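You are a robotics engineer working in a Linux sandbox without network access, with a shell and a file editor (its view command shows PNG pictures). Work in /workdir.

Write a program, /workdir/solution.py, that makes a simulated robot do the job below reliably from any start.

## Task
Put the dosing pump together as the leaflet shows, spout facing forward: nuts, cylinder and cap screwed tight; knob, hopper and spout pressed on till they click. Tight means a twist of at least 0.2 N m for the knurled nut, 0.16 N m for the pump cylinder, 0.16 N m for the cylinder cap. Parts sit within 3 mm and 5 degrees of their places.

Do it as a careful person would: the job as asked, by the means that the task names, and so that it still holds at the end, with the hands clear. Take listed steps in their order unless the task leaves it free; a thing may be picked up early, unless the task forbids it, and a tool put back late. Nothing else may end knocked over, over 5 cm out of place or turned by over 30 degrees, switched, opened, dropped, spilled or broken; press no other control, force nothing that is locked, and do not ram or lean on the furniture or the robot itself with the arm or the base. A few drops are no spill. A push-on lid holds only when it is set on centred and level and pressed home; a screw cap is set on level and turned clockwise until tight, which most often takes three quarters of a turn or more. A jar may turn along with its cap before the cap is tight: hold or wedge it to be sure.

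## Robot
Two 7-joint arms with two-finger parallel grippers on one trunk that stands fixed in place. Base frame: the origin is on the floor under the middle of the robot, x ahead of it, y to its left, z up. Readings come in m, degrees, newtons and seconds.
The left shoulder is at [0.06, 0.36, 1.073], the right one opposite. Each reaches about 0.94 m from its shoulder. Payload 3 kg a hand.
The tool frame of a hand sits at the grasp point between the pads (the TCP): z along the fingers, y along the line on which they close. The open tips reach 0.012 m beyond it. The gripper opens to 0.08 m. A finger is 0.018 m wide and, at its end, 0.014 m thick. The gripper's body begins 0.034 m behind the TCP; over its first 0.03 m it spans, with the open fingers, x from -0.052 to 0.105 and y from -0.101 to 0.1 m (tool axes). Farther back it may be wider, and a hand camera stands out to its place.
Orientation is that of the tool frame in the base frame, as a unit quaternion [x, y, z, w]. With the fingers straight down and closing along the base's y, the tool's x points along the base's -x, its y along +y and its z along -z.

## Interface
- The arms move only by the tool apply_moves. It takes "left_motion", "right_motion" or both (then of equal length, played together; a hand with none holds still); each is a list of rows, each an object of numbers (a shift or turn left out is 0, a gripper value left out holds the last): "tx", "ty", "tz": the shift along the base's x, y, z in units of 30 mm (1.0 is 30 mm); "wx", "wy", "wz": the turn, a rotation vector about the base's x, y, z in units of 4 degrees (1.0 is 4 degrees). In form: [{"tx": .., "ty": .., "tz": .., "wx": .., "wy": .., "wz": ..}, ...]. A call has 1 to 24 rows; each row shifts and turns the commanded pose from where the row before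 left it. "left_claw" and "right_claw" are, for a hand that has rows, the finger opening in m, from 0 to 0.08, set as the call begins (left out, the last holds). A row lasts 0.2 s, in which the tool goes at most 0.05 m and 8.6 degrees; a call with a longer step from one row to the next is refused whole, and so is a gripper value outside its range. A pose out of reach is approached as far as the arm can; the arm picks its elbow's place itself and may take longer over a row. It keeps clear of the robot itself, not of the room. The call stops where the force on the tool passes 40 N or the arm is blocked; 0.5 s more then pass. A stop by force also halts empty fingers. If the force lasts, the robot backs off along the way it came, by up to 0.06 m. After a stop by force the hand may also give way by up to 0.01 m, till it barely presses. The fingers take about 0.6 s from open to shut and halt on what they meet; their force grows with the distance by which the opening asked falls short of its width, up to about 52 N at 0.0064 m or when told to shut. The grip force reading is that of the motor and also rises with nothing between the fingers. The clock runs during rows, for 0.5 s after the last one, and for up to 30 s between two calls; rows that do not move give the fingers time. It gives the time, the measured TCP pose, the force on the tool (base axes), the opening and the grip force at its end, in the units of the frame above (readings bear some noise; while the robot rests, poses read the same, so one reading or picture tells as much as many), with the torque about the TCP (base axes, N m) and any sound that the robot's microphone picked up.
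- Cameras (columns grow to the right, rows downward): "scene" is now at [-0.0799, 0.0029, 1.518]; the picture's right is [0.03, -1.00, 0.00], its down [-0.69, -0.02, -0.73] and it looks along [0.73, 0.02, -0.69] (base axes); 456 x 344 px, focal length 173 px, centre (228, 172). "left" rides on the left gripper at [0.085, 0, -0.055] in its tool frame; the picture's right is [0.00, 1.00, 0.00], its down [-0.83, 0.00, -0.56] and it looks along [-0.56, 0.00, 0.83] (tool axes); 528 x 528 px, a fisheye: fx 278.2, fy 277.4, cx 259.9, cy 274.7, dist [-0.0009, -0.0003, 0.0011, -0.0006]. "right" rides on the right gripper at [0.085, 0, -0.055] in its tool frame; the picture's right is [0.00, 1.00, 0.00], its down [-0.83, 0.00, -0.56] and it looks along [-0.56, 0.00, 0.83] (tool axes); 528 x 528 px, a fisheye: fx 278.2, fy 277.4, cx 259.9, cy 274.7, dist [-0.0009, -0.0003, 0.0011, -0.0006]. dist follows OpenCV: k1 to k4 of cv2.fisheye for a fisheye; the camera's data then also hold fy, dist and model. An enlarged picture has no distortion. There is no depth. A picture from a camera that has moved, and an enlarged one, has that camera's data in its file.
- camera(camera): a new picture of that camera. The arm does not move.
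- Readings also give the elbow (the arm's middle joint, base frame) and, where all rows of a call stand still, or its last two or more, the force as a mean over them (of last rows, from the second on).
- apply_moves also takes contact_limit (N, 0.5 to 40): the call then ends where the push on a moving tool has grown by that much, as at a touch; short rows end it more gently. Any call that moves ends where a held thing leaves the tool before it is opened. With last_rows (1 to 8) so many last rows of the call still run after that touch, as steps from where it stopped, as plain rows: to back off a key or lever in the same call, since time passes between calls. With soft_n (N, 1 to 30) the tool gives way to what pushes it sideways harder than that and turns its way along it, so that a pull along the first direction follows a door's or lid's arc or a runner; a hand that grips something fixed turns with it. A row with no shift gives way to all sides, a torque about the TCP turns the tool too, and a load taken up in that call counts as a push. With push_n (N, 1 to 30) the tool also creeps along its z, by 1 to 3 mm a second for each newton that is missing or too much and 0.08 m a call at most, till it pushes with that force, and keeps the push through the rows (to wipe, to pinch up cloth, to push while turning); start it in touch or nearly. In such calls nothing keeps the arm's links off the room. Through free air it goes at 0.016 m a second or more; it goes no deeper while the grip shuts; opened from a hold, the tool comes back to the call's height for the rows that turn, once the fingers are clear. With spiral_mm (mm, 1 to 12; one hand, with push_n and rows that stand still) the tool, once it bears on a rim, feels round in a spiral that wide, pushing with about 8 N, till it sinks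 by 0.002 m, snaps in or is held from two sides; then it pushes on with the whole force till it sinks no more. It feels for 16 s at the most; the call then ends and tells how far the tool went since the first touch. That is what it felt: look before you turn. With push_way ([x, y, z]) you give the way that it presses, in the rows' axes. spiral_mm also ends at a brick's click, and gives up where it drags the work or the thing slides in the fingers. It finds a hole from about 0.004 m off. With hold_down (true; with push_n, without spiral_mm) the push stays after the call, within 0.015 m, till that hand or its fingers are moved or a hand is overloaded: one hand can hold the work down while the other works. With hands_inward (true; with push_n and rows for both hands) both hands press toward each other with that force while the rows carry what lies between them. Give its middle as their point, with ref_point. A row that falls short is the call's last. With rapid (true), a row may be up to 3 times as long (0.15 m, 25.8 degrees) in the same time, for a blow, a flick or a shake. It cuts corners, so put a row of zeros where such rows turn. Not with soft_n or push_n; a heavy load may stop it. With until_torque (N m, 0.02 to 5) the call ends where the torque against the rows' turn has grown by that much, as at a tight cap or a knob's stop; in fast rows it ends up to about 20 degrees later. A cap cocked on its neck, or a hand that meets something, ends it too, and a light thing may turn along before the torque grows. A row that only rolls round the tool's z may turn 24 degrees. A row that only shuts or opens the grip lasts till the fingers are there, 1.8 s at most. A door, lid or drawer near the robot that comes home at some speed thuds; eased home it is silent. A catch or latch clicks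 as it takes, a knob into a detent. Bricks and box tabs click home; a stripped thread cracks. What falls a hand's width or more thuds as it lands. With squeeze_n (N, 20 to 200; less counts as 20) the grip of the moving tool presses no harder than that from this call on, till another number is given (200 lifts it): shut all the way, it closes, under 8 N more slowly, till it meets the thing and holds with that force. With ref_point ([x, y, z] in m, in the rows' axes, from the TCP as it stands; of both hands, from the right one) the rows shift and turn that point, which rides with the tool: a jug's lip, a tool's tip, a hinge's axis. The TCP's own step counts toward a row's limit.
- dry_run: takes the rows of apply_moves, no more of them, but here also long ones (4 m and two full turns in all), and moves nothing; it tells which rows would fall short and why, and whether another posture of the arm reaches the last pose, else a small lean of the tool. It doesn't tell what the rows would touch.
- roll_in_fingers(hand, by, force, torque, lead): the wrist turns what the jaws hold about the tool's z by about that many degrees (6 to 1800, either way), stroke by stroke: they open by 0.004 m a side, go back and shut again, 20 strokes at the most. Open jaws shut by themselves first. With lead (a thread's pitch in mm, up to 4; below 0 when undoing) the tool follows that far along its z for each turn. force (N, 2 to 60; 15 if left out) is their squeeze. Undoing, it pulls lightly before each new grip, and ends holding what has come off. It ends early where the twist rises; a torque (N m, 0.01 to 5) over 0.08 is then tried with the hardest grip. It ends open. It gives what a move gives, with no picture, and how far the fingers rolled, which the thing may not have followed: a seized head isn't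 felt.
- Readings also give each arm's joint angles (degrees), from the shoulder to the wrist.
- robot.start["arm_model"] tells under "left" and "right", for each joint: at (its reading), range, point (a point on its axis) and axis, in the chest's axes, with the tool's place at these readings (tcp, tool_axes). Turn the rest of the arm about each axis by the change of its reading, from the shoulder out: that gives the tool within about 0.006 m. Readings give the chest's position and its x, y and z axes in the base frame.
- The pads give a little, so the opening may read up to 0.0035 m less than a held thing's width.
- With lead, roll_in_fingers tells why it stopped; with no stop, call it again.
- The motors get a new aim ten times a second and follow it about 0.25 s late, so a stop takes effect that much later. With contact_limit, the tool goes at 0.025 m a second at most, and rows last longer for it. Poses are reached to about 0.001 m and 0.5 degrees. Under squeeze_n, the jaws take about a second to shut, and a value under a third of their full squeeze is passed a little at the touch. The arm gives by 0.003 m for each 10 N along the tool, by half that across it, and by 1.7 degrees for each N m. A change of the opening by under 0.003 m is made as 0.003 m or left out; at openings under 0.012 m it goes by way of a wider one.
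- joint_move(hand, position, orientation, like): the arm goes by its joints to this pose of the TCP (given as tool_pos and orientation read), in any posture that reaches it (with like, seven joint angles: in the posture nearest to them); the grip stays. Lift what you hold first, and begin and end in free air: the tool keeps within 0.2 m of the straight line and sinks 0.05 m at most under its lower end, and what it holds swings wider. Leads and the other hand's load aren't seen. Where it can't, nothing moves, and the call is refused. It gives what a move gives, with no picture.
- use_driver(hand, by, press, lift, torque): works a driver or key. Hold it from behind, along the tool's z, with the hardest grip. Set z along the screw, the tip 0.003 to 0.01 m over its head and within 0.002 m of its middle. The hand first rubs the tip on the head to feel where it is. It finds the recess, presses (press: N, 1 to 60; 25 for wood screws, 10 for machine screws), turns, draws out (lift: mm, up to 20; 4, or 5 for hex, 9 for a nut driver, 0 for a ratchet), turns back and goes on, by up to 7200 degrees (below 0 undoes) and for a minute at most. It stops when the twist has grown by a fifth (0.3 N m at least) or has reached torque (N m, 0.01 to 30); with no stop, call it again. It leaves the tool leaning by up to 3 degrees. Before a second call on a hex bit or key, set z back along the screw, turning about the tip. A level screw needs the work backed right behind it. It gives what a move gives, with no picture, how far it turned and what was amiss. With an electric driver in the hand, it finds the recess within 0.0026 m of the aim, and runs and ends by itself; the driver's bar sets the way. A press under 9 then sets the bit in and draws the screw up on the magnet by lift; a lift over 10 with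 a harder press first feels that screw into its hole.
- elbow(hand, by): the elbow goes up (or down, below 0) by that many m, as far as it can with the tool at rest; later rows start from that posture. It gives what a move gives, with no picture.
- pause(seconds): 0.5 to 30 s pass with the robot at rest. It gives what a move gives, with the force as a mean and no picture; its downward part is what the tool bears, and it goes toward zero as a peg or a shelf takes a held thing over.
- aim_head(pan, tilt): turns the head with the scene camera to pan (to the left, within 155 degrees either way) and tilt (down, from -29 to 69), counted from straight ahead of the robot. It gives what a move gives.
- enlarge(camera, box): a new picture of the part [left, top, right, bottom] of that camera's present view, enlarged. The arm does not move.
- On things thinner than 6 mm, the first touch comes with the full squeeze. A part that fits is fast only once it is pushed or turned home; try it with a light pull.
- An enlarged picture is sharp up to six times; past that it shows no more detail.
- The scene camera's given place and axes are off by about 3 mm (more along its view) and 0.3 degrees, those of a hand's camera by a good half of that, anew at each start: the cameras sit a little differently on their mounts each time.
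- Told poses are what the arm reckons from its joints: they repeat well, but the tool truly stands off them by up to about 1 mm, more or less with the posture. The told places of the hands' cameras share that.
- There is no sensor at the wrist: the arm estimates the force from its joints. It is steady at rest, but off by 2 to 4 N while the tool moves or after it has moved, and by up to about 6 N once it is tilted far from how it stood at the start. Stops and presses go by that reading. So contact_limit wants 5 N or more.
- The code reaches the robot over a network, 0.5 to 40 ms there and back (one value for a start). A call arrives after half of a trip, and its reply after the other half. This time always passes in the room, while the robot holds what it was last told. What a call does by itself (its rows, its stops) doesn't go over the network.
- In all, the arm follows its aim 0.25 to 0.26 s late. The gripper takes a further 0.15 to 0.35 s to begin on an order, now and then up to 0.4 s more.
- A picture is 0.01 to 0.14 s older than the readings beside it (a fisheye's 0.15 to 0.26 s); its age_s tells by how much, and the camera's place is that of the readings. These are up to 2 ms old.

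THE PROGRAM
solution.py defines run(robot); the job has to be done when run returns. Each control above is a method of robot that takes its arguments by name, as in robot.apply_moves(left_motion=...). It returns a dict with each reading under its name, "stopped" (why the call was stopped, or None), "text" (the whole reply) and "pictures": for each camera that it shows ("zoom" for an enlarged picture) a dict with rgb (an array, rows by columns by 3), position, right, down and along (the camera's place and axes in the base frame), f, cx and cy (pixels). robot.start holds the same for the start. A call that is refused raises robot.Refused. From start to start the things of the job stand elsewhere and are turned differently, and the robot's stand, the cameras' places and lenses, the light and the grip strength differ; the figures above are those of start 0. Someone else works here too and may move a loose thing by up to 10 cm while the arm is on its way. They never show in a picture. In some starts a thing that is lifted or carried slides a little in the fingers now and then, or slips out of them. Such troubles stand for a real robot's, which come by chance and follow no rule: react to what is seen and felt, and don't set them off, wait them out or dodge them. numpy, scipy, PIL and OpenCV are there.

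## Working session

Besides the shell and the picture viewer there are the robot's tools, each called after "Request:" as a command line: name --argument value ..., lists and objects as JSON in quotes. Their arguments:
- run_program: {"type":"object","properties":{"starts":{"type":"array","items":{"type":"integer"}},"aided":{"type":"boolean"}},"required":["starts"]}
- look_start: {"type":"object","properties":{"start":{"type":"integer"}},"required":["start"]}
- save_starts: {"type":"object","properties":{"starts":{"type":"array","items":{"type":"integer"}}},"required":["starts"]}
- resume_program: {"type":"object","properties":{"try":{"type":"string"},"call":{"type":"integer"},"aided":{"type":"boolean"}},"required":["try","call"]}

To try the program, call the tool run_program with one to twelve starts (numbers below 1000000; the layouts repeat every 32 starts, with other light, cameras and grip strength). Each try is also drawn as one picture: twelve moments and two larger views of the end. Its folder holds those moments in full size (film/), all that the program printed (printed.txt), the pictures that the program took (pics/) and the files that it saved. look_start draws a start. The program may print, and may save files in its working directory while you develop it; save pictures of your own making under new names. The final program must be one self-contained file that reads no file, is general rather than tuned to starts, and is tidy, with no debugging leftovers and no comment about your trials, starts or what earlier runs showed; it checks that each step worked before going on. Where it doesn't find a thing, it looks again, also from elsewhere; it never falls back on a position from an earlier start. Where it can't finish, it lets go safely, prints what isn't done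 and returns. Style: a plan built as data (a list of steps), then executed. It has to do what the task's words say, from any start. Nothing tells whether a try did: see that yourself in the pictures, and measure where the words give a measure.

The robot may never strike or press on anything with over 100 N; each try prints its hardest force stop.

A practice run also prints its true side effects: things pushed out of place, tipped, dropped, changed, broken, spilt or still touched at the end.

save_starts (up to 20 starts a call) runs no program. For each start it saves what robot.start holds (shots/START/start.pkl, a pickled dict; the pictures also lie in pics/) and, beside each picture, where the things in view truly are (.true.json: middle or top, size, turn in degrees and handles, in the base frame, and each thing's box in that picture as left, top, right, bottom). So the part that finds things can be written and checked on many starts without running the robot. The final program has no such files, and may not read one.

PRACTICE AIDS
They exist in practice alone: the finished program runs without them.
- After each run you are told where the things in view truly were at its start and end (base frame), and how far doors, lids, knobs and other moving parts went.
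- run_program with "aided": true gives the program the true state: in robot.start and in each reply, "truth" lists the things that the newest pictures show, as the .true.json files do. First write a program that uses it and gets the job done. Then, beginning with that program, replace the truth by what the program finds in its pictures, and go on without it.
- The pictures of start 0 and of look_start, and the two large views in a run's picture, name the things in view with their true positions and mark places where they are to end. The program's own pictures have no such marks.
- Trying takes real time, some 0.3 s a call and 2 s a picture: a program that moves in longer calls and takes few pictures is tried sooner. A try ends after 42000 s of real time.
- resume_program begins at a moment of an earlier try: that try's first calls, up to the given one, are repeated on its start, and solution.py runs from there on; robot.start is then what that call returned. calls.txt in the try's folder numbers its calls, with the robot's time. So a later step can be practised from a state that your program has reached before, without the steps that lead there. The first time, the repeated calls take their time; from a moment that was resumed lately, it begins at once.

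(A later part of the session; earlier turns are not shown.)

View /tmp/m.png

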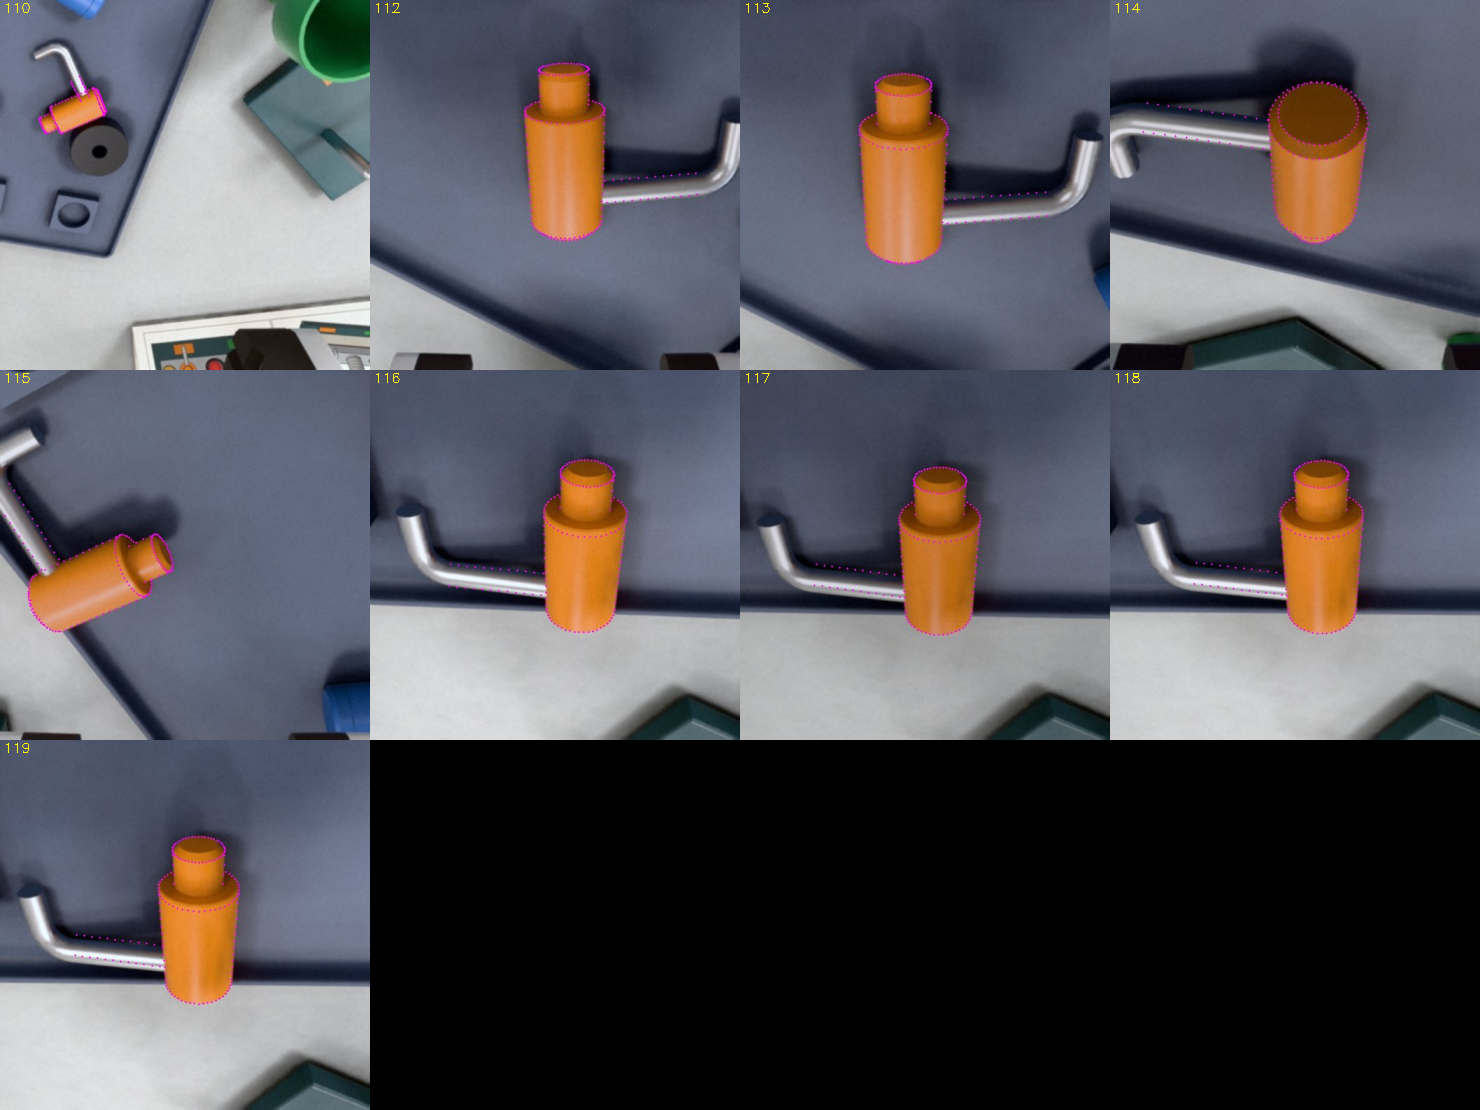

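```bash
cd /workdir; ls dev tools; wc -l dev/p*.py
```

```text
dev:
base.py
e1.py
e2.py
e3.py
e4.py
e5.py
e6.py
hook.py
hook_skip.py
p1_old.py
p1_vision.py
p2_arm.py
p2_old.py
p3_job.py
x0.py
x1.py
x10.py
x11.py
x12.py
x13.py
x14.py
x15.py
x16.py
x17.py
x2.py
x3.py
x4.py
x5.py
x6.py
x7.py
x8.py
x9.py

tools:
cam.py
common.py
dev.sh
fits.py
hough.py
ik.py
inhand.py
kin.py
lg.sh
lt.sh
mk.sh
mont.py
pm.sh
rep.py
slides.py
t_ball.py
t_cal.py
t_detect.py
t_drop.py
t_fallen.py
t_load.py
t_plan.py
t_plan2.py
t_scan.py
t_stand.py
whole.py
   509 dev/p1_old.py
   711 dev/p1_vision.py
   276 dev/p2_arm.py
    93 dev/p2_old.py
   961 dev/p3_job.py
  2550 total
```

```bash
cd /workdir; sed -n 1,380p dev/p1_vision.py
```

```text
"""Assembles the dosing pump: the plan is the list PLAN at the end, run() works through it."""
from dataclasses import dataclass, replace
from functools import partial

import cv2
import numpy as np
from scipy.spatial.transform import Rotation

MM = 1e-3
TABLE = 0.740
TRAY = TABLE + 5 * MM
UP = np.array([0.0, 0.0, 1.0])


# ---------------------------------------------------------------- frames

def frame(position=(0, 0, 0), rotation=None):
    pose = np.eye(4)
    pose[:3, 3] = position
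    if rotation is not None:
        pose[:3, :3] = rotation
    return pose


def turn(axis, degrees):
    return Rotation.from_euler(axis, degrees, degrees=True).as_matrix()


def upright(position, yaw=0.0):
    return frame(position, turn("z", yaw))


def twist(step):
    """The pose made by a shift (m) and a rotation vector (degrees)."""
    return frame(step[:3], cv2.Rodrigues(np.radians(np.asarray(step[3:], float)))[0])


def moved(pose, points):
    return np.asarray(points, float) @ pose[:3, :3].T + pose[:3, 3]


def inverse(pose):
    return frame(-pose[:3, :3].T @ pose[:3, 3], pose[:3, :3].T)


def place_of(pose):
    return pose[:3, 3].copy()


def yaw_of(pose):
    return float(np.degrees(np.arctan2(pose[1, 0], pose[0, 0])))


def levelled(pose):
    return upright(pose[:3, 3], yaw_of(pose))


def tilt_of(pose):
    return float(np.degrees(np.arccos(np.clip(pose[2, 2], -1, 1))))


def wrapped(degrees, period=360.0):
    return (degrees + period / 2) % period - period / 2


def apart(a, b):
    """The level distance of two points."""
    return float(np.hypot(a[0] - b[0], a[1] - b[1]))


def circle(count):
    angles = (np.arange(count) + 0.5) * 2 * np.pi / count
    return np.stack([np.cos(angles), np.sin(angles), 0 * angles], 1)


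# ---------------------------------------------------------------- pictures

class Picture:
    """A camera picture, scaled so that the table top is white, and where it was taken from."""

    def __init__(self, data, pose=None, white=(185.0, 175.0, 165.0)):
        u, _, vt = np.linalg.svd(np.array([data["right"], data["down"], data["along"]]).T)
        self.pose = frame(data["position"], u @ vt) if pose is None else pose
        self.focal = np.array([data["f"], data.get("fy", data["f"])])
        self.centre = np.array([data["cx"], data["cy"]]) - 0.5
        self.dist = data.get("dist") if data.get("model") == "fisheye" else None
        rgb = np.asarray(data["rgb"], np.float32) / np.float32(white)
        self.rgb = cv2.GaussianBlur(rgb, (0, 0), 0.7)

    @property
    def eye(self):
        return self.pose[:3, 3]

    def project(self, points, pose=None):
        pose = self.pose if pose is None else pose
        local = (points - pose[:3, 3]) @ pose[:3, :3]
        if self.dist is None:
            scale = 1 / np.maximum(local[..., 2], 1e-4)
        else:
            radius = np.hypot(local[..., 0], local[..., 1]) + 1e-12
            angle = np.arctan2(radius, local[..., 2])
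            scale = angle * np.polyval([*self.dist[::-1], 1], angle ** 2) / radius
        return self.centre + self.focal * local[..., :2] * scale[..., None]

    def shows(self, pixels, border=3):
        size = np.array(self.rgb.shape[1::-1])
        inside = ((pixels > border) & (pixels < size - 1 - border)).all(-1)
        if self.dist is not None:
            inside &= np.linalg.norm((pixels - self.centre) / self.focal, axis=-1) < 1.0
        return inside

    def sample(self, pixels):
        pixels = np.clip(pixels, -10, 2000).astype(np.float32)
        return cv2.remap(self.rgb, pixels[..., 0], pixels[..., 1], cv2.INTER_LINEAR,
                         borderMode=cv2.BORDER_REPLICATE)

    def plan(self, xs, ys, height):
        """The level plane at this height seen from above (rows along x), and where it shows."""
        grid = np.stack(np.broadcast_arrays(xs[:, None], ys[None, :], height), -1)
        pixels = self.project(grid)
        return self.sample(pixels), self.shows(pixels)


# Hue and its tolerance (degrees), then the ranges of saturation and of value.
COLOURS = {
    "teal": (192, 16, (0.09, 0.7), (0.25, 0.95)),
    "navy": (229, 18, (0.14, 0.4), (0.2, 0.85)),
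    "white": (0, 999, (0.0, 0.1), (0.95, 2.0)),
    "grey": (0, 999, (0.0, 0.12), (0.6, 2.0)),
    "table": (0, 999, (0.0, 0.07), (0.75, 1.3)),
    "slate": (0, 999, (0.0, 0.1), (0.0, 0.85)),
    "black": (0, 999, (0.0, 1.0), (0.0, 0.36)),
    "red": (-3, 11, (0.28, 1.0), (0.3, 2.0)),
    "scarlet": (8, 9, (0.45, 1.0), (0.5, 2.0)),
    "orange": (24, 9, (0.22, 1.0), (0.4, 2.0)),
    "brass": (40, 9, (0.15, 1.0), (0.5, 2.0)),
    "green": (137, 18, (0.25, 1.0), (0.08, 1.3)),
    "blue": (218, 12, (0.42, 1.0), (0.3, 2.0)),
}


def likeness(rgb, colours):
    """How well pixels agree with a named colour, or with one of several ("brass or white"), from 0 to 1."""
    hsv = cv2.cvtColor(np.ascontiguousarray(rgb, np.float32), cv2.COLOR_RGB2HSV)
    misfits = []
    for colour in colours.split(" or "):
        hue, tolerance, saturations, values = COLOURS[colour]
        misfits.append((wrapped(hsv[..., 0] - hue) / tolerance) ** 4
                       + ((hsv[..., 1] - np.clip(hsv[..., 1], *saturations)) / 0.04) ** 2
                       + ((hsv[..., 2] - np.clip(hsv[..., 2], *values)) / 0.1) ** 2)
    return np.exp(-0.5 * np.min(misfits, 0)).astype(np.float32)


# ---------------------------------------------------------------- shapes (sizes in mm)
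# edges(eye) gives points on the edges that face the eye and the way each edge runs there;
# contains(points) tells which points lie inside, so that one shape can hide another.

class Lathe:
    """A turned solid; its profile of (radius, height) runs from below round the outside."""

    def __init__(self, profile, at=(0, 0, 0), rotation=None):
        self.profile = np.array(profile, float) * MM
        self.pose = frame(np.array(at) * MM, rotation)
        self.back = inverse(self.pose)
        run = np.diff(self.profile, axis=0)
        self.lengths = np.linalg.norm(run, axis=1)
        self.normals = run[:, ::-1] * [1, -1] / self.lengths[:, None]
        self.cell = 0.2 * MM
        corners = np.round(self.profile / self.cell).astype(np.int32)
        mask = np.zeros(corners.max(0)[::-1] + 4, np.uint8)
        cv2.fillPoly(mask, [corners], 1)
        self.mask = cv2.erode(mask, np.ones((3, 3), np.uint8)) > 0

    def contains(self, points):
        local = moved(self.back, points)
        row = np.round(local[..., 2] / self.cell).astype(int)
        column = np.round(np.hypot(local[..., 0], local[..., 1]) / self.cell).astype(int)
        rows, columns = self.mask.shape
        return (row > 0) & self.mask[np.clip(row, 0, rows - 1), np.minimum(column, columns - 1)]

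    def skin(self):
        """Points just under its outer side and its foot; at a grazing angle they are hidden."""
        rings = [circle(16) * r + UP * z for n, start, end, length
                 in zip(self.normals, self.profile, self.profile[1:], self.lengths) if n[0] > 0.5 or start[1] == end[1] == 0
                 for r, z in np.linspace(start, end, 2 + int(length / (7 * MM) + 0.7))[1:-1] - 0.6 * MM * n]
        return moved(self.pose, np.vstack(rings))

    def edges(self, eye):
        eye = moved(self.back, eye)
        ring = circle(48)
        points, ways = [np.zeros((0, 3))], [np.zeros((0, 3))]
        facing = [n[0] * (ring @ eye - r) + n[1] * (eye[2] - z) > 0
                  for n, (r, z) in zip(self.normals, self.profile)]
        for i in range(1, len(self.profile) - 1):
            before, after = self.normals[i - 1], self.normals[i]
            if before[0] * after[1] - before[1] * after[0] < 0:
                continue
            seen = facing[i - 1] | facing[i]
            points.append(ring[seen] * self.profile[i, 0] + UP * self.profile[i, 1])
            ways.append(np.cross(UP, ring[seen]))
        for n, start, end, length in zip(self.normals, self.profile, self.profile[1:], self.lengths):
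            if n[0] < 0.05:
                continue
            cosine = (start[0] - n[1] * (eye[2] - start[1]) / n[0]) / (np.hypot(*eye[:2]) + 1e-9)
            if abs(cosine) >= 1:
                continue
            count = int(np.ceil(length / (2.5 * MM)))
            along = start + (end - start) * ((np.arange(count) + 0.5) / count)[:, None]
            for side in (-1, 1):
                angle = np.arctan2(eye[1], eye[0]) + side * np.arccos(cosine)
                axes = np.array([[np.cos(angle), np.sin(angle), 0], UP])
                points.append(along @ axes)
                ways.append(np.tile((end - start) @ axes / length, (count, 1)))
        return moved(self.pose, np.vstack(points)), np.vstack(ways) @ self.pose[:3, :3].T


class Ball:
    """A polished ball: its edges are its outline and the line along which it mirrors the horizon."""

    def __init__(self, radius):
        self.radius = radius * MM

    def contains(self, points):
        return np.linalg.norm(points - UP * self.radius, axis=-1) < 0.95 * self.radius

    def edges(self, eye):
        sight = eye - UP * self.radius
        share, sight = self.radius / np.linalg.norm(sight), sight / np.linalg.norm(sight)
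        rim = share * sight + circle(32)[:, :2] @ np.linalg.svd(sight[None])[2][1:] * np.sqrt(1 - share ** 2)
        horizon = sight + circle(32) - 0.1 * UP
        loops = [rim, horizon / np.linalg.norm(horizon, axis=1, keepdims=True)]
        ways = np.vstack([np.roll(loop, 1, 0) - np.roll(loop, -1, 0) for loop in loops])
        return (UP + np.vstack(loops)) * self.radius, ways / np.linalg.norm(ways, axis=1, keepdims=True)


class Slab:
    """A box, or with no height a painted patch; of a box only the outline counts as edges."""

    def __init__(self, size, at=(0, 0, 0)):
        self.size, self.at = np.array(size) * MM, np.array(at) * MM

    def contains(self, points):
        return (np.abs(points - self.at - UP * self.size[2] / 2) < self.size / 2 - 0.3 * MM).all(-1)

    def edges(self, eye):
        points, ways = [], []
        for out, way in ((0, 1), (1, 0)):
            count = int(self.size[way] / (4 * MM))
            for side in (-1, 1):
                line = np.zeros((count, 3))
                line[:, way] = ((np.arange(count) + 0.5) / count - 0.5) * (self.size[way] - 2 * MM)
                line[:, out] = side * self.size[out] / 2
                if side * (eye - self.at)[out] < self.size[out] / 2 + 2 * MM:
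                    line[:, 2] = self.size[2]
                points.append(line + self.at)
                ways.append(np.tile(np.eye(3)[way], (count, 1)))
        return np.vstack(points), np.vstack(ways)


class Rim:
    """The mouth of a hole, or a painted circle, in a level face."""

    def __init__(self, diameter, at):
        self.radius, self.at = diameter * MM / 2, np.array(at) * MM

    def contains(self, points):
        return np.zeros(points.shape[:-1], bool)

    def edges(self, eye):
        ring = circle(int(np.clip(self.radius * 2 * np.pi / (2 * MM), 20, 40)))
        return self.at + ring * self.radius, np.cross(UP, ring)


class Lines:
    """Straight marks, each given by its two ends."""

    def __init__(self, ends):
        self.ends = np.array(ends, float) * MM

    def contains(self, points):
        return np.zeros(points.shape[:-1], bool)

    def edges(self, eye):
        start, run = self.ends[:, None, 0], self.ends[:, None, 1] - self.ends[:, None, 0]
        points = start + run * np.linspace(0.1, 0.9, 8)[None, :, None]
        ways = np.broadcast_to(run / np.linalg.norm(run, axis=-1, keepdims=True), points.shape)
        return points.reshape(-1, 3), ways.reshape(-1, 3)


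class Placed:
    """A shape, or a whole model, at a pose."""

    def __init__(self, shape, pose):
        self.shape, self.pose, self.back = shape, pose, inverse(pose)

    def contains(self, points):
        return self.shape.contains(moved(self.back, points))

    def edges(self, eye):
        points, ways = self.shape.edges(moved(self.back, eye))
        return moved(self.pose, points), ways @ self.pose[:3, :3].T


def dots(colour, radius, at):
    return colour, (circle(12) * radius + at) * MM


def stripes(colour, length, offsets, height):
    xs = np.linspace(-length / 2, length / 2, 15)
    return colour, np.array([(x, y, height) for x in xs for y in offsets]) * MM


def border(colour, x, y, height):
    shares = np.linspace(-1, 1, 12)
    return colour, np.array([point for a in shares for b in (-1, 1)
                             for point in ((a * x, b * y, height), (b * x, a * y, height))]) * MM


@dataclass(eq=False)
class Model:
    """How a kind of part looks. Its origin is the middle of its foot; sizes are in m."""
    shapes: list
    paint: list          # colours and points that bear them
    face: float          # height of the level face by which it is first found
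    height: float
    breadth: float       # how far it reaches from its x axis
    length: float = 0.0  # of a flat part, along its x
    period: float = 0.0  # the turn after which it looks the same; 0 if it is round
    coat: str = ""       # the colour of its side, if it can fall over

    @property
    def squat(self):
        return not self.length and self.height < 2.5 * self.breadth

    def box(self, pose, margin):
        """The corners of a box round it."""
        x, y = max(self.length / 2, self.breadth) + margin, self.breadth + margin
        return moved(pose, [(a, b, c) for a in (-x, x) for b in (-y, y) for c in (0, self.height)])

    def edges(self, eye):
        found = [shape.edges(eye) for shape in self.shapes]
        return np.vstack([f[0] for f in found]), np.vstack([f[1] for f in found])

    def contains(self, points):
        inside = np.zeros(points.shape[:-1], bool)
        near = (points[..., 2] > 0) & (points[..., 2] < self.height) & (np.abs(points[..., 1]) < self.breadth)
        near &= np.abs(points[..., 0]) < max(self.length / 2, self.breadth)
        if near.any():
            inside[near] = np.any([shape.contains(points[near]) for shape in self.shapes], 0)
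        return inside


STUD, PORT = 93, 55


def plate(height, rims, paint, period):
    holes = [Rim(diameter, (x, 0, height)) for x, diameter in rims + [(-STUD, 9.2), (STUD, 9.2)]]
    return Model([Slab((216, 48, height))] + holes, paint, height * MM, height * MM, 24 * MM, 216 * MM, period)


def turned(coat, profile, paint, face, *marks, period=0):
    radius, height = np.max(profile, 0) * MM
    return Model([Lathe(profile), *marks], paint, face * MM, height, radius, 0.0, period, coat)


STUD_PROFILE = [(0, 0), (4, 0), (4, 66), (3, 67), (0, 67)]
POCKETS = [(-PORT, 24.6), (0, 11.6), (PORT, 24.6)]
MODELS = {
    "tray": Model([Slab((284, 244, 11))], [border("navy", 134, 115, 11), border("table", 156, 136, 11)],
                  11 * MM, 11 * MM, 122 * MM, 284 * MM, 180),
    "stand": Model([Slab((240, 120, 12))] + [Slab((42, 22, 0), (u, -43.7, 12)) for u in (-PORT, PORT)]
                   + [Lathe(STUD_PROFILE, (u, 0, 12)) for u in (-STUD, STUD)],
                   [stripes("teal", 220, (-29, 32, 50), 12), dots("green", 9, (-PORT, -44, 12)),
                    dots("orange", 9, (PORT, -44, 12))], 12 * MM, 79 * MM, 60 * MM, 240 * MM, 360),
    "block": plate(30, POCKETS, [stripes("white", 200, (-18, 18), 30)], 180),
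    "gasket": plate(3, POCKETS, [stripes("scarlet", 200, (-18, 18), 3)], 180),
    "cover": plate(20, [(-PORT, 36), (-PORT, 18.2), (-PORT, 16.4), (0, 24.4), (PORT, 32), (PORT, 14.2), (PORT, 12.4)],
                   [stripes("grey", 200, (-21, 21), 20), dots("green", 14, (-PORT, 0, 20)),
                    dots("orange", 12, (PORT, 0, 20))], 360),
    "ball": Model([Ball(8)], [dots("grey", 3, (0, 0, 16)), dots("navy or teal or table", 11.5, (0, 0, 6))],
```

```bash
cd /workdir; sed -n 380,711p dev/p1_vision.py
```

```text
    "ball": Model([Ball(8)], [dots("grey", 3, (0, 0, 16)), dots("navy or teal or table", 11.5, (0, 0, 6))],
                  11 * MM, 16 * MM, 8 * MM),
    "seat": turned("blue", [(0, 3), (5, 3), (5, 0), (10.5, 0), (12, 1.5), (11.8, 23.8), (9.7, 24), (8.5, 22.8), (8.5, 6),
                            (0, 6)], [dots("blue", 10.5, (0, 0, 24))], 24),
    "nut": turned("brass", [(0, 8), (4.3, 8), (4.3, 0), (9, 0), (9, 5), (12.3, 5), (13.7, 6.5), (13.7, 16.5), (12.3, 18),
                            (4.3, 18), (4.3, 9), (0, 9)], [dots("brass or white", 9, (0, 0, 18))], 18),
    "cylinder": turned("grey or slate", [(0, 0), (11.8, 0), (11.8, 10), (17, 10), (16.8, 75.8), (14.4, 76), (12.9, 74.5),
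                                         (12.9, 14), (0, 14)],
                       [dots("black", 6, (0, 0, 76)), dots("grey", 15.5, (0, 0, 76))], 76,
                       *[Rim(34.2, (0, 0, z)) for z in range(25, 60, 8)]),
    "piston": turned("grey or slate", [(0, 0), (11.5, 0), (12.5, 1), (12.5, 16), (5, 16), (4.8, 91.8), (3.5, 92), (3.5, 99),
                                       (2.5, 100), (0, 100)], [dots("white", 9, (0, 0, 16))], 16),
    "cap": turned("black or slate", [(0, 11), (17, 11), (17, 0), (20.8, 0), (20.7, 15.9), (5.6, 16), (5.6, 12), (0, 12)],
                  [dots("black or slate", 13, (0, 0, 16)), dots("black", 2.5, (0, 0, 16))], 16),
    "knob": turned("red", [(0, 9), (4, 9), (4, 0), (13, 0), (13, 18), (9, 22), (0, 22)],
                   [dots("red", 6, (0, 0, 22)), dots("red", 13.2, (0, 0, 13))], 20),
    "hopper": turned("green", [(0, 0), (8, 0), (8, 10), (11, 10), (11, 34), (28, 60), (28, 92), (26, 92), (26, 61), (0, 35)],
                     [dots("green", 18, (0, 0, 92))], 92),
    "spout": turned("orange", [(0, 0), (6, 0), (6, 10), (10, 10), (10, 42), (8, 44), (0, 44)],
                    [dots("orange", 5, (0, 0, 44)), dots("orange", 1, (0, 0, 44))], 43,
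                    Lathe([(3.1, 10), (3.1, 39)], (0, 0, 34.3), turn("x", 90)), period=360),
}
# The ends of the pins that a nut, the cap and the knob go over; their origin is the tip.
PINS = {
    "stud": Placed(Lathe([(0, 0), (4, 0), (4, 11), (3, 12), (0, 12)]), frame(-12 * MM * UP)),
    "rod": Placed(Lathe([(0, 0), (4.8, 0), (4.8, 19.8), (3.5, 20), (3.5, 27), (2.5, 28), (0, 28)]), frame(-28 * MM * UP)),
}


def fingertips(width):
    """The outlines of the two pads as the hand's camera sees them, in the tool's frame."""
    outline = [((8.95, -5.4), (8.95, 9.6)), ((1, 9.6), (8.95, 9.6)), ((1, -5.4), (8.95, -5.4))]
    marks = [[(9, side * (width / 2 / MM + y), z) for y, z in ends] for side in (-1, 1) for ends in outline]
    pads = [("black", np.array([(9, side * (width / 2 / MM + y), z) for y in (3, 7) for z in (-3, 2, 7)]) * MM)
            for side in (-1, 1)]
    return Model([Lines(marks)], pads, 0.0, 0.0, 0.0)


# ---------------------------------------------------------------- finding and measuring

SIGHT_STEPS = np.r_[1:12:1.0, 12:40:2.0, 40:150:4.0] * MM


@dataclass
class Sighting:
    pose: np.ndarray
    support: float   # share of the model's edges that the picture bears out
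    colour: float    # how well its colours agree

    @property
    def score(self):
        return self.support * min(1.0, self.colour / 0.75)


def best(sightings):
    return max(sightings, key=lambda seen: seen.score, default=Sighting(np.eye(4), 0.0, 0.0))


def in_sight(picture, model, pose, points, hidden):
    """Which of the model's points the picture shows, with neither the model nor anything else before them."""
    shown = picture.shows(picture.project(moved(pose, points)))
    sight = moved(inverse(pose), picture.eye) - points[shown]
    sight /= np.linalg.norm(sight, axis=1, keepdims=True)
    rays = points[shown, None] + sight[:, None] * SIGHT_STEPS[None, :, None]
    blocked = model.contains(rays)
    if hidden is not None:
        blocked |= hidden(moved(pose, rays))
    shown[shown] = ~blocked.any(1)
    return shown


def outline(picture, model, pose, hidden):
    """The points of the model's edges that the picture shows, and the way each edge runs there."""
    points, ways = model.edges(moved(inverse(pose), picture.eye))
    shown = in_sight(picture, model, pose, points, hidden)
    return points[shown], ways[shown]


def edges_in(picture, pose, points, ways):
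    """The pixels of edge points, the edges' normals there and the pixels per m."""
    pixels = picture.project(moved(pose, points))
    runs = picture.project(moved(pose, points + 0.1 * MM * ways)) - pixels
    normals = runs[:, ::-1] * [1, -1] / (np.linalg.norm(runs, axis=1, keepdims=True) + 1e-9)
    return pixels, normals, picture.focal[0] / np.linalg.norm(moved(pose, points) - picture.eye, axis=1)


def contrast_across(picture, pixels, normals, offsets):
    """How fast the colour changes across each edge point, at each offset (pixels) from it."""
    line = pixels[:, None] + normals[:, None] * offsets[None, :, None]
    aside = (normals[:, ::-1] * [1, -1])[:, None]
    colours = sum(picture.sample(line + step * aside) for step in (-1.2, 0, 1.2)) / 3
    return np.linalg.norm(np.gradient(colours, offsets, axis=1), axis=-1)


def best_shift(picture, pixels, normals, reach):
    """The shift of the whole outline (pixels) that lays it on the most contrast."""
    step = max(1.0, reach / 14)
    steps = np.arange(-np.ceil(reach / step), np.ceil(reach / step) + 1) * step
    shifts = np.stack(np.meshgrid(steps, steps), -1).reshape(-1, 2)
    lines = pixels[None] + shifts[:, None]
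    gap = normals * max(1.0, 0.7 * step)
    contrast = np.linalg.norm(picture.sample(lines + gap) - picture.sample(lines - gap), axis=-1)
    return shifts[np.argmax((contrast / (contrast + 0.15)).mean(1))]


def match_edges(picture, pose, points, ways, reach, slide):
    """For each edge point of a model, the nearest clear edge in the picture."""
    pixels, normals, scale = edges_in(picture, pose, points, ways)
    if slide:
        pixels = pixels + best_shift(picture, pixels, normals, slide * np.median(scale))
    window = max(2.0, reach * np.median(scale))
    offsets = np.arange(-np.ceil(window) - 1, np.ceil(window) + 1.1, 0.5)
    contrast = contrast_across(picture, pixels, normals, offsets)
    left, middle, right = contrast[:, :-2], contrast[:, 1:-1], contrast[:, 2:]
    peaks = np.where((middle >= left) & (middle > right), middle, 0)
    best = np.argmax(peaks * np.exp(-(offsets[1:-1] / window) ** 2), 1)
    left, middle, right, peak = (a[np.arange(len(best)), best] for a in (left, middle, right, peaks))
    found = offsets[best + 1] + 0.25 * (right - left) / np.maximum(2 * middle - left - right, 1e-6) * (peak > 0)
    weight = np.clip((peak - 0.015) / 0.05, 0, 1)
    return pixels + normals * found[:, None], normals, scale, weight


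def colour_agreement(picture, model, pose, hidden):
    marks = []
    for colour, points in model.paint:
        points = points[in_sight(picture, model, pose, points, hidden)]
        if len(points) >= 3:
            marks.append(likeness(picture.sample(picture.project(moved(pose, points))[None]), colour).mean())
    return float(np.mean(marks) + np.min(marks)) / 2 if marks else 0.0


def standing(model):
    """How far a part that stands level may be from its guess: shifts (m) and turns (degrees)."""
    return np.array([10 * MM, 10 * MM, (0.3 if model.length else 0.03) * MM, 0.02, 0.02, 5 if model.period else 1e-3])


def fit(picture, model, guess, spread=None, slide=3 * MM, hidden=None, axes=None):
    """Moves the guess till the model's edges lie on the picture's.

    spread tells how far it may be off, along and about its own axes or those given."""
    spread = standing(model) if spread is None else np.asarray(spread, float)
    axes = guess if axes is None else axes
    values, offset = np.zeros(6), inverse(axes) @ guess

    def posed(trial):
        return axes @ twist(trial * spread) @ offset

    for index, reach in enumerate(np.array([1.5, 1.5, 1.0, 0.6, 0.4]) * MM):
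        pose = posed(values)
        if index < 2:
            points, ways = outline(picture, model, pose, hidden)
            if len(points) < 12:
                return Sighting(guess, 0.0, 0.0)
        pixels, normals, scale, weight = match_edges(picture, pose, points, ways, reach, slide if index == 0 else 0)
        grain = np.maximum(0.3 * MM, 0.6 / scale)

        def misses(trial):
            return ((picture.project(moved(posed(trial), points)) - pixels) * normals).sum(1) / scale

        miss, trust = misses(values), weight
        slopes = np.stack([misses(values + step) - miss for step in 1e-3 * np.eye(6)], 1) / 1e-3
        for _ in range(4):
            weighted = slopes.T * trust / grain ** 2
            values = values - np.linalg.solve(weighted @ slopes + np.eye(6), weighted @ miss + values)
            miss = misses(values)
            trust = weight / (1 + (miss / np.maximum(0.4 * reach, 0.6 * grain)) ** 2) ** 2
    pose = posed(values)
    support = float((weight * np.exp(-0.5 * (miss / grain) ** 2)).mean())
    return Sighting(pose, support, colour_agreement(picture, model, pose, hidden))


def face_stencil(model, pose):
    """The edges of an upright model's face (points and ways) and its painted points, as a plan view shows them."""
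    points, ways = model.edges(UP * 10)
    level = (np.abs(points[:, 2] - model.face) < 3.5 * MM) & (np.abs(ways[:, 2]) < 0.1)
    return moved(pose, points[level]), ways[level] @ pose[:3, :3].T, [moved(pose, marks) for _, marks in model.paint]


def cast_stencil(picture, height, model, pose):
    """The same for a model in any pose: what the camera sees of it, cast on the plan at this height."""
    def cast(points):
        rays = moved(pose, points) - picture.eye
        return picture.eye + rays * (height - picture.eye[2]) / rays[:, 2:]

    points, ways = outline(picture, model, pose, None)
    marks = [cast(marks[in_sight(picture, model, pose, marks, None)]) for _, marks in model.paint]
    return cast(points), cast(points + 0.1 * MM * ways) - cast(points), marks


def guesses(picture, model, area, height, poses, stencil, count, blur=0.0):
    """The likeliest places within area (x and y ranges) for poses at its middle, by their stencils in a plan view."""
    cell = 2.5 * MM if model.length else 1.0 * MM
    middle, stencils = np.mean(area, 1), [stencil(model, pose) for pose in poses]
    half = int(max(np.abs(np.vstack([spots, *marks])[:, :2] - middle).max(initial=0) for spots, _, marks in stencils) / cell) + 4
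    xs, ys = (np.arange(low - half * cell, high + (half + 1) * cell, cell) for low, high in area)
    plan, shown = picture.plan(xs, ys, height)
    plan = cv2.GaussianBlur(plan, (0, 0), 0.7)
    gx, gy = np.gradient(plan, axis=(0, 1))
    xx, yy, xy = (gx * gx).sum(-1), (gy * gy).sum(-1), (gx * gy).sum(-1)
    fields = [(xx - yy) / (xx + yy + 0.003), 2 * xy / (xx + yy + 0.003)]
    fields += [likeness(plan, colour) for colour, _ in model.paint]
    fields = [cv2.GaussianBlur(np.float32(f * shown), (0, 0), blur / cell + 0.01) for f in fields]

    def matched(values, spots, weights):
        kernel = np.zeros((2 * half + 1, 2 * half + 1), np.float32)
        np.add.at(kernel, tuple((np.round((spots[:, :2] - middle) / cell).astype(int) + half).T), weights / max(len(spots), 1))
        return cv2.filter2D(values, -1, kernel)[half:-half, half:-half]

    scores = []
    for spots, ways, marks in stencils:
        double = 2 * np.arctan2(ways[:, 1], ways[:, 0]) + np.pi
        edges = matched(fields[0], spots, np.cos(double)) + matched(fields[1], spots, np.sin(double))
        colours = [matched(field, points, 1.0) for field, points in zip(fields[2:], marks)]
        scores.append(np.maximum(edges, 0) * (0.05 + np.mean(colours, 0) + np.min(colours, 0)) / 2)
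    merit, which = np.max(scores, 0), np.argmax(scores, 0)
    found = []
    for _ in range(count):
        i, j = np.unravel_index(np.argmax(merit), merit.shape)
        if merit[i, j] < 0.03:
            break
        found.append(frame((xs[i + half] - middle[0], ys[j + half] - middle[1], 0)) @ poses[which[i, j]])
        cv2.circle(merit, (int(j), int(i)), int(min(model.breadth, 25 * MM) / cell), 0, -1)
    return found


def upright_guesses(picture, model, area, foot, yaws, count):
    poses = [upright((*np.mean(area, 1), foot), yaw) for yaw in yaws]
    return guesses(picture, model, area, foot + model.face, poses, face_stencil, count)


def best_turn(picture, model, place, yaws, hidden):
    """The upright pose at this place whose outline lies on the most contrast."""
    def merit(pose):
        pixels, normals, _ = edges_in(picture, pose, *outline(picture, model, pose, hidden))
        if not len(pixels):
            return -np.inf
        contrast = contrast_across(picture, pixels, normals, np.arange(-2.0, 2.1)).max(1)
        return (contrast / (contrast + 0.03) - 0.5).sum()

    return max((upright(place, yaw) for yaw in yaws), key=merit)


def detect(picture, model, area, floor, yaws=None, count=3, hidden=None):
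    """The sightings of a model that stands upright within area, on the height floor(place)."""
    if yaws is None:
        yaws = np.arange(0, model.period or 1, 4.0)
    found = []
    for guess in upright_guesses(picture, model, area, floor(np.mean(area, 1)), yaws if model.length else yaws[:1], count):
        guess[2, 3] = floor(place_of(guess))
        seen = fit(picture, model, guess, hidden=hidden)
        if model.period and not model.length and seen.score > 0.15:
            seen = fit(picture, model, best_turn(picture, model, place_of(seen.pose), yaws, hidden), hidden=hidden)
        found.append(seen)
    return found


def middle_of(model, pose):
    return moved(pose, UP * model.height / 2)


def lowest(model, pose):
    """The height of the model's lowest point."""
    if model.length:
        return model.box(pose, 0)[:, 2].min()
    if not model.coat:
        return pose[2, 3]
    radii, heights = model.shapes[0].profile.T
    return pose[2, 3] + (heights * pose[2, 2] - radii * np.hypot(*pose[2, :2])).min()


def resting(model, place, rotation):
    """The pose in which the model, so turned, rests on a floor with its middle over this place."""
    pose = frame(rotation=rotation)
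    return frame(place - np.r_[middle_of(model, pose)[:2], lowest(model, pose)], rotation)


def fit_fallen(picture, model, pose, floor, hidden):
    """Fits a part that may lean or rest on something, by trying it higher, sloped and turned."""
    def gap(pose):
        return (lowest(model, pose) - floor(middle_of(model, pose))) / MM

    def merit(seen):
        return seen.score - 0.01 * np.sqrt(max(gap(seen.pose) - 1, 0)) - 0.02 * max(-gap(seen.pose) - 1, 0)

    def lifted(pose, rise):
        sight = picture.eye - middle_of(model, pose)
        return frame(rise * MM * sight / sight[2]) @ pose

    def tried(start, rise=0, angles=(0, 0, 0)):
        start = lifted(start, rise)
        axes = upright(middle_of(model, start), yaw_of(start[:, 0 if model.length else 2:]))
        start = axes @ twist((0, 0, 0, *angles)) @ inverse(axes) @ start
        return fit(picture, model, start, (8 * MM, 8 * MM, 1.5 * MM, 6, 6, 6), 4 * MM, hidden, axes)

    step = min(14, 0.9 / max(model.length, model.height))
    changes = [(0,), (10,), (-6,)] + [(0, side * axis * (16, step, step)) for axis in np.eye(3) for side in (-1, 1)]
    seen = tried(pose)
    for _ in range(4 if seen.score > 0.13 else 0):
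        better = max((tried(seen.pose, *change) for change in changes), key=merit)
        if merit(better) < merit(seen) + 0.01:
            break
        seen = better
    return Sighting(lifted(seen.pose, max(0, -gap(seen.pose))), seen.support + merit(seen) - seen.score, seen.colour)


def detect_stray(picture, model, area, floor, hidden):
    """The sightings of a model within area that may stand, lean, lie or be upside down."""
    found = [replace(seen, support=seen.support + 0.08) for seen in detect(picture, model, area, floor, hidden=hidden)]
    if best(found).score > 0.8 or not (model.length or model.coat):
        return found
    place = np.r_[np.mean(area, 1), floor(np.mean(area, 1))]
    poses = [pose for rise in (0, 0.02 if model.length else 0.01) for pose in
             upright_guesses(picture, model, area, place[2] + rise, np.arange(0, model.length and model.period or 1, 4), 2)]
    if model.period and not model.length:
        poses = [seen.pose for seen in found]
    found += [fit_fallen(picture, model, pose, floor, hidden) for pose in poses]
    if model.coat:
        model, height = replace(model, paint=[(model.coat, model.shapes[0].skin())]), place[2] + model.breadth
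        for tilt in (90, 180) if model.squat else (65, 90):
            yaws = np.arange(0, 360, 360 if tilt == 180 else 15 if model.squat else 7.5)
            poses = [resting(model, place, turn("ZYZ", (yaw, tilt, roll)))
                     for yaw in yaws for roll in ((9, 171) if model.period else (0,))]
            poses = guesses(picture, model, area, height, poses, partial(cast_stencil, picture, height), 2, model.height / 80)
            found += [fit_fallen(picture, model, pose, floor, hidden) for pose in poses]
    return found


def turned_like(model, pose, other):
    """Of the turns about its axis in which the model looks as in this pose, the nearest to another pose."""
    change = inverse(pose) @ other
    angle = np.degrees(np.arctan2(change[1, 0] - change[0, 1], change[0, 0] + change[1, 1]))
    return pose @ upright((0, 0, 0), model.period * round(angle / model.period) if model.period else angle)
```

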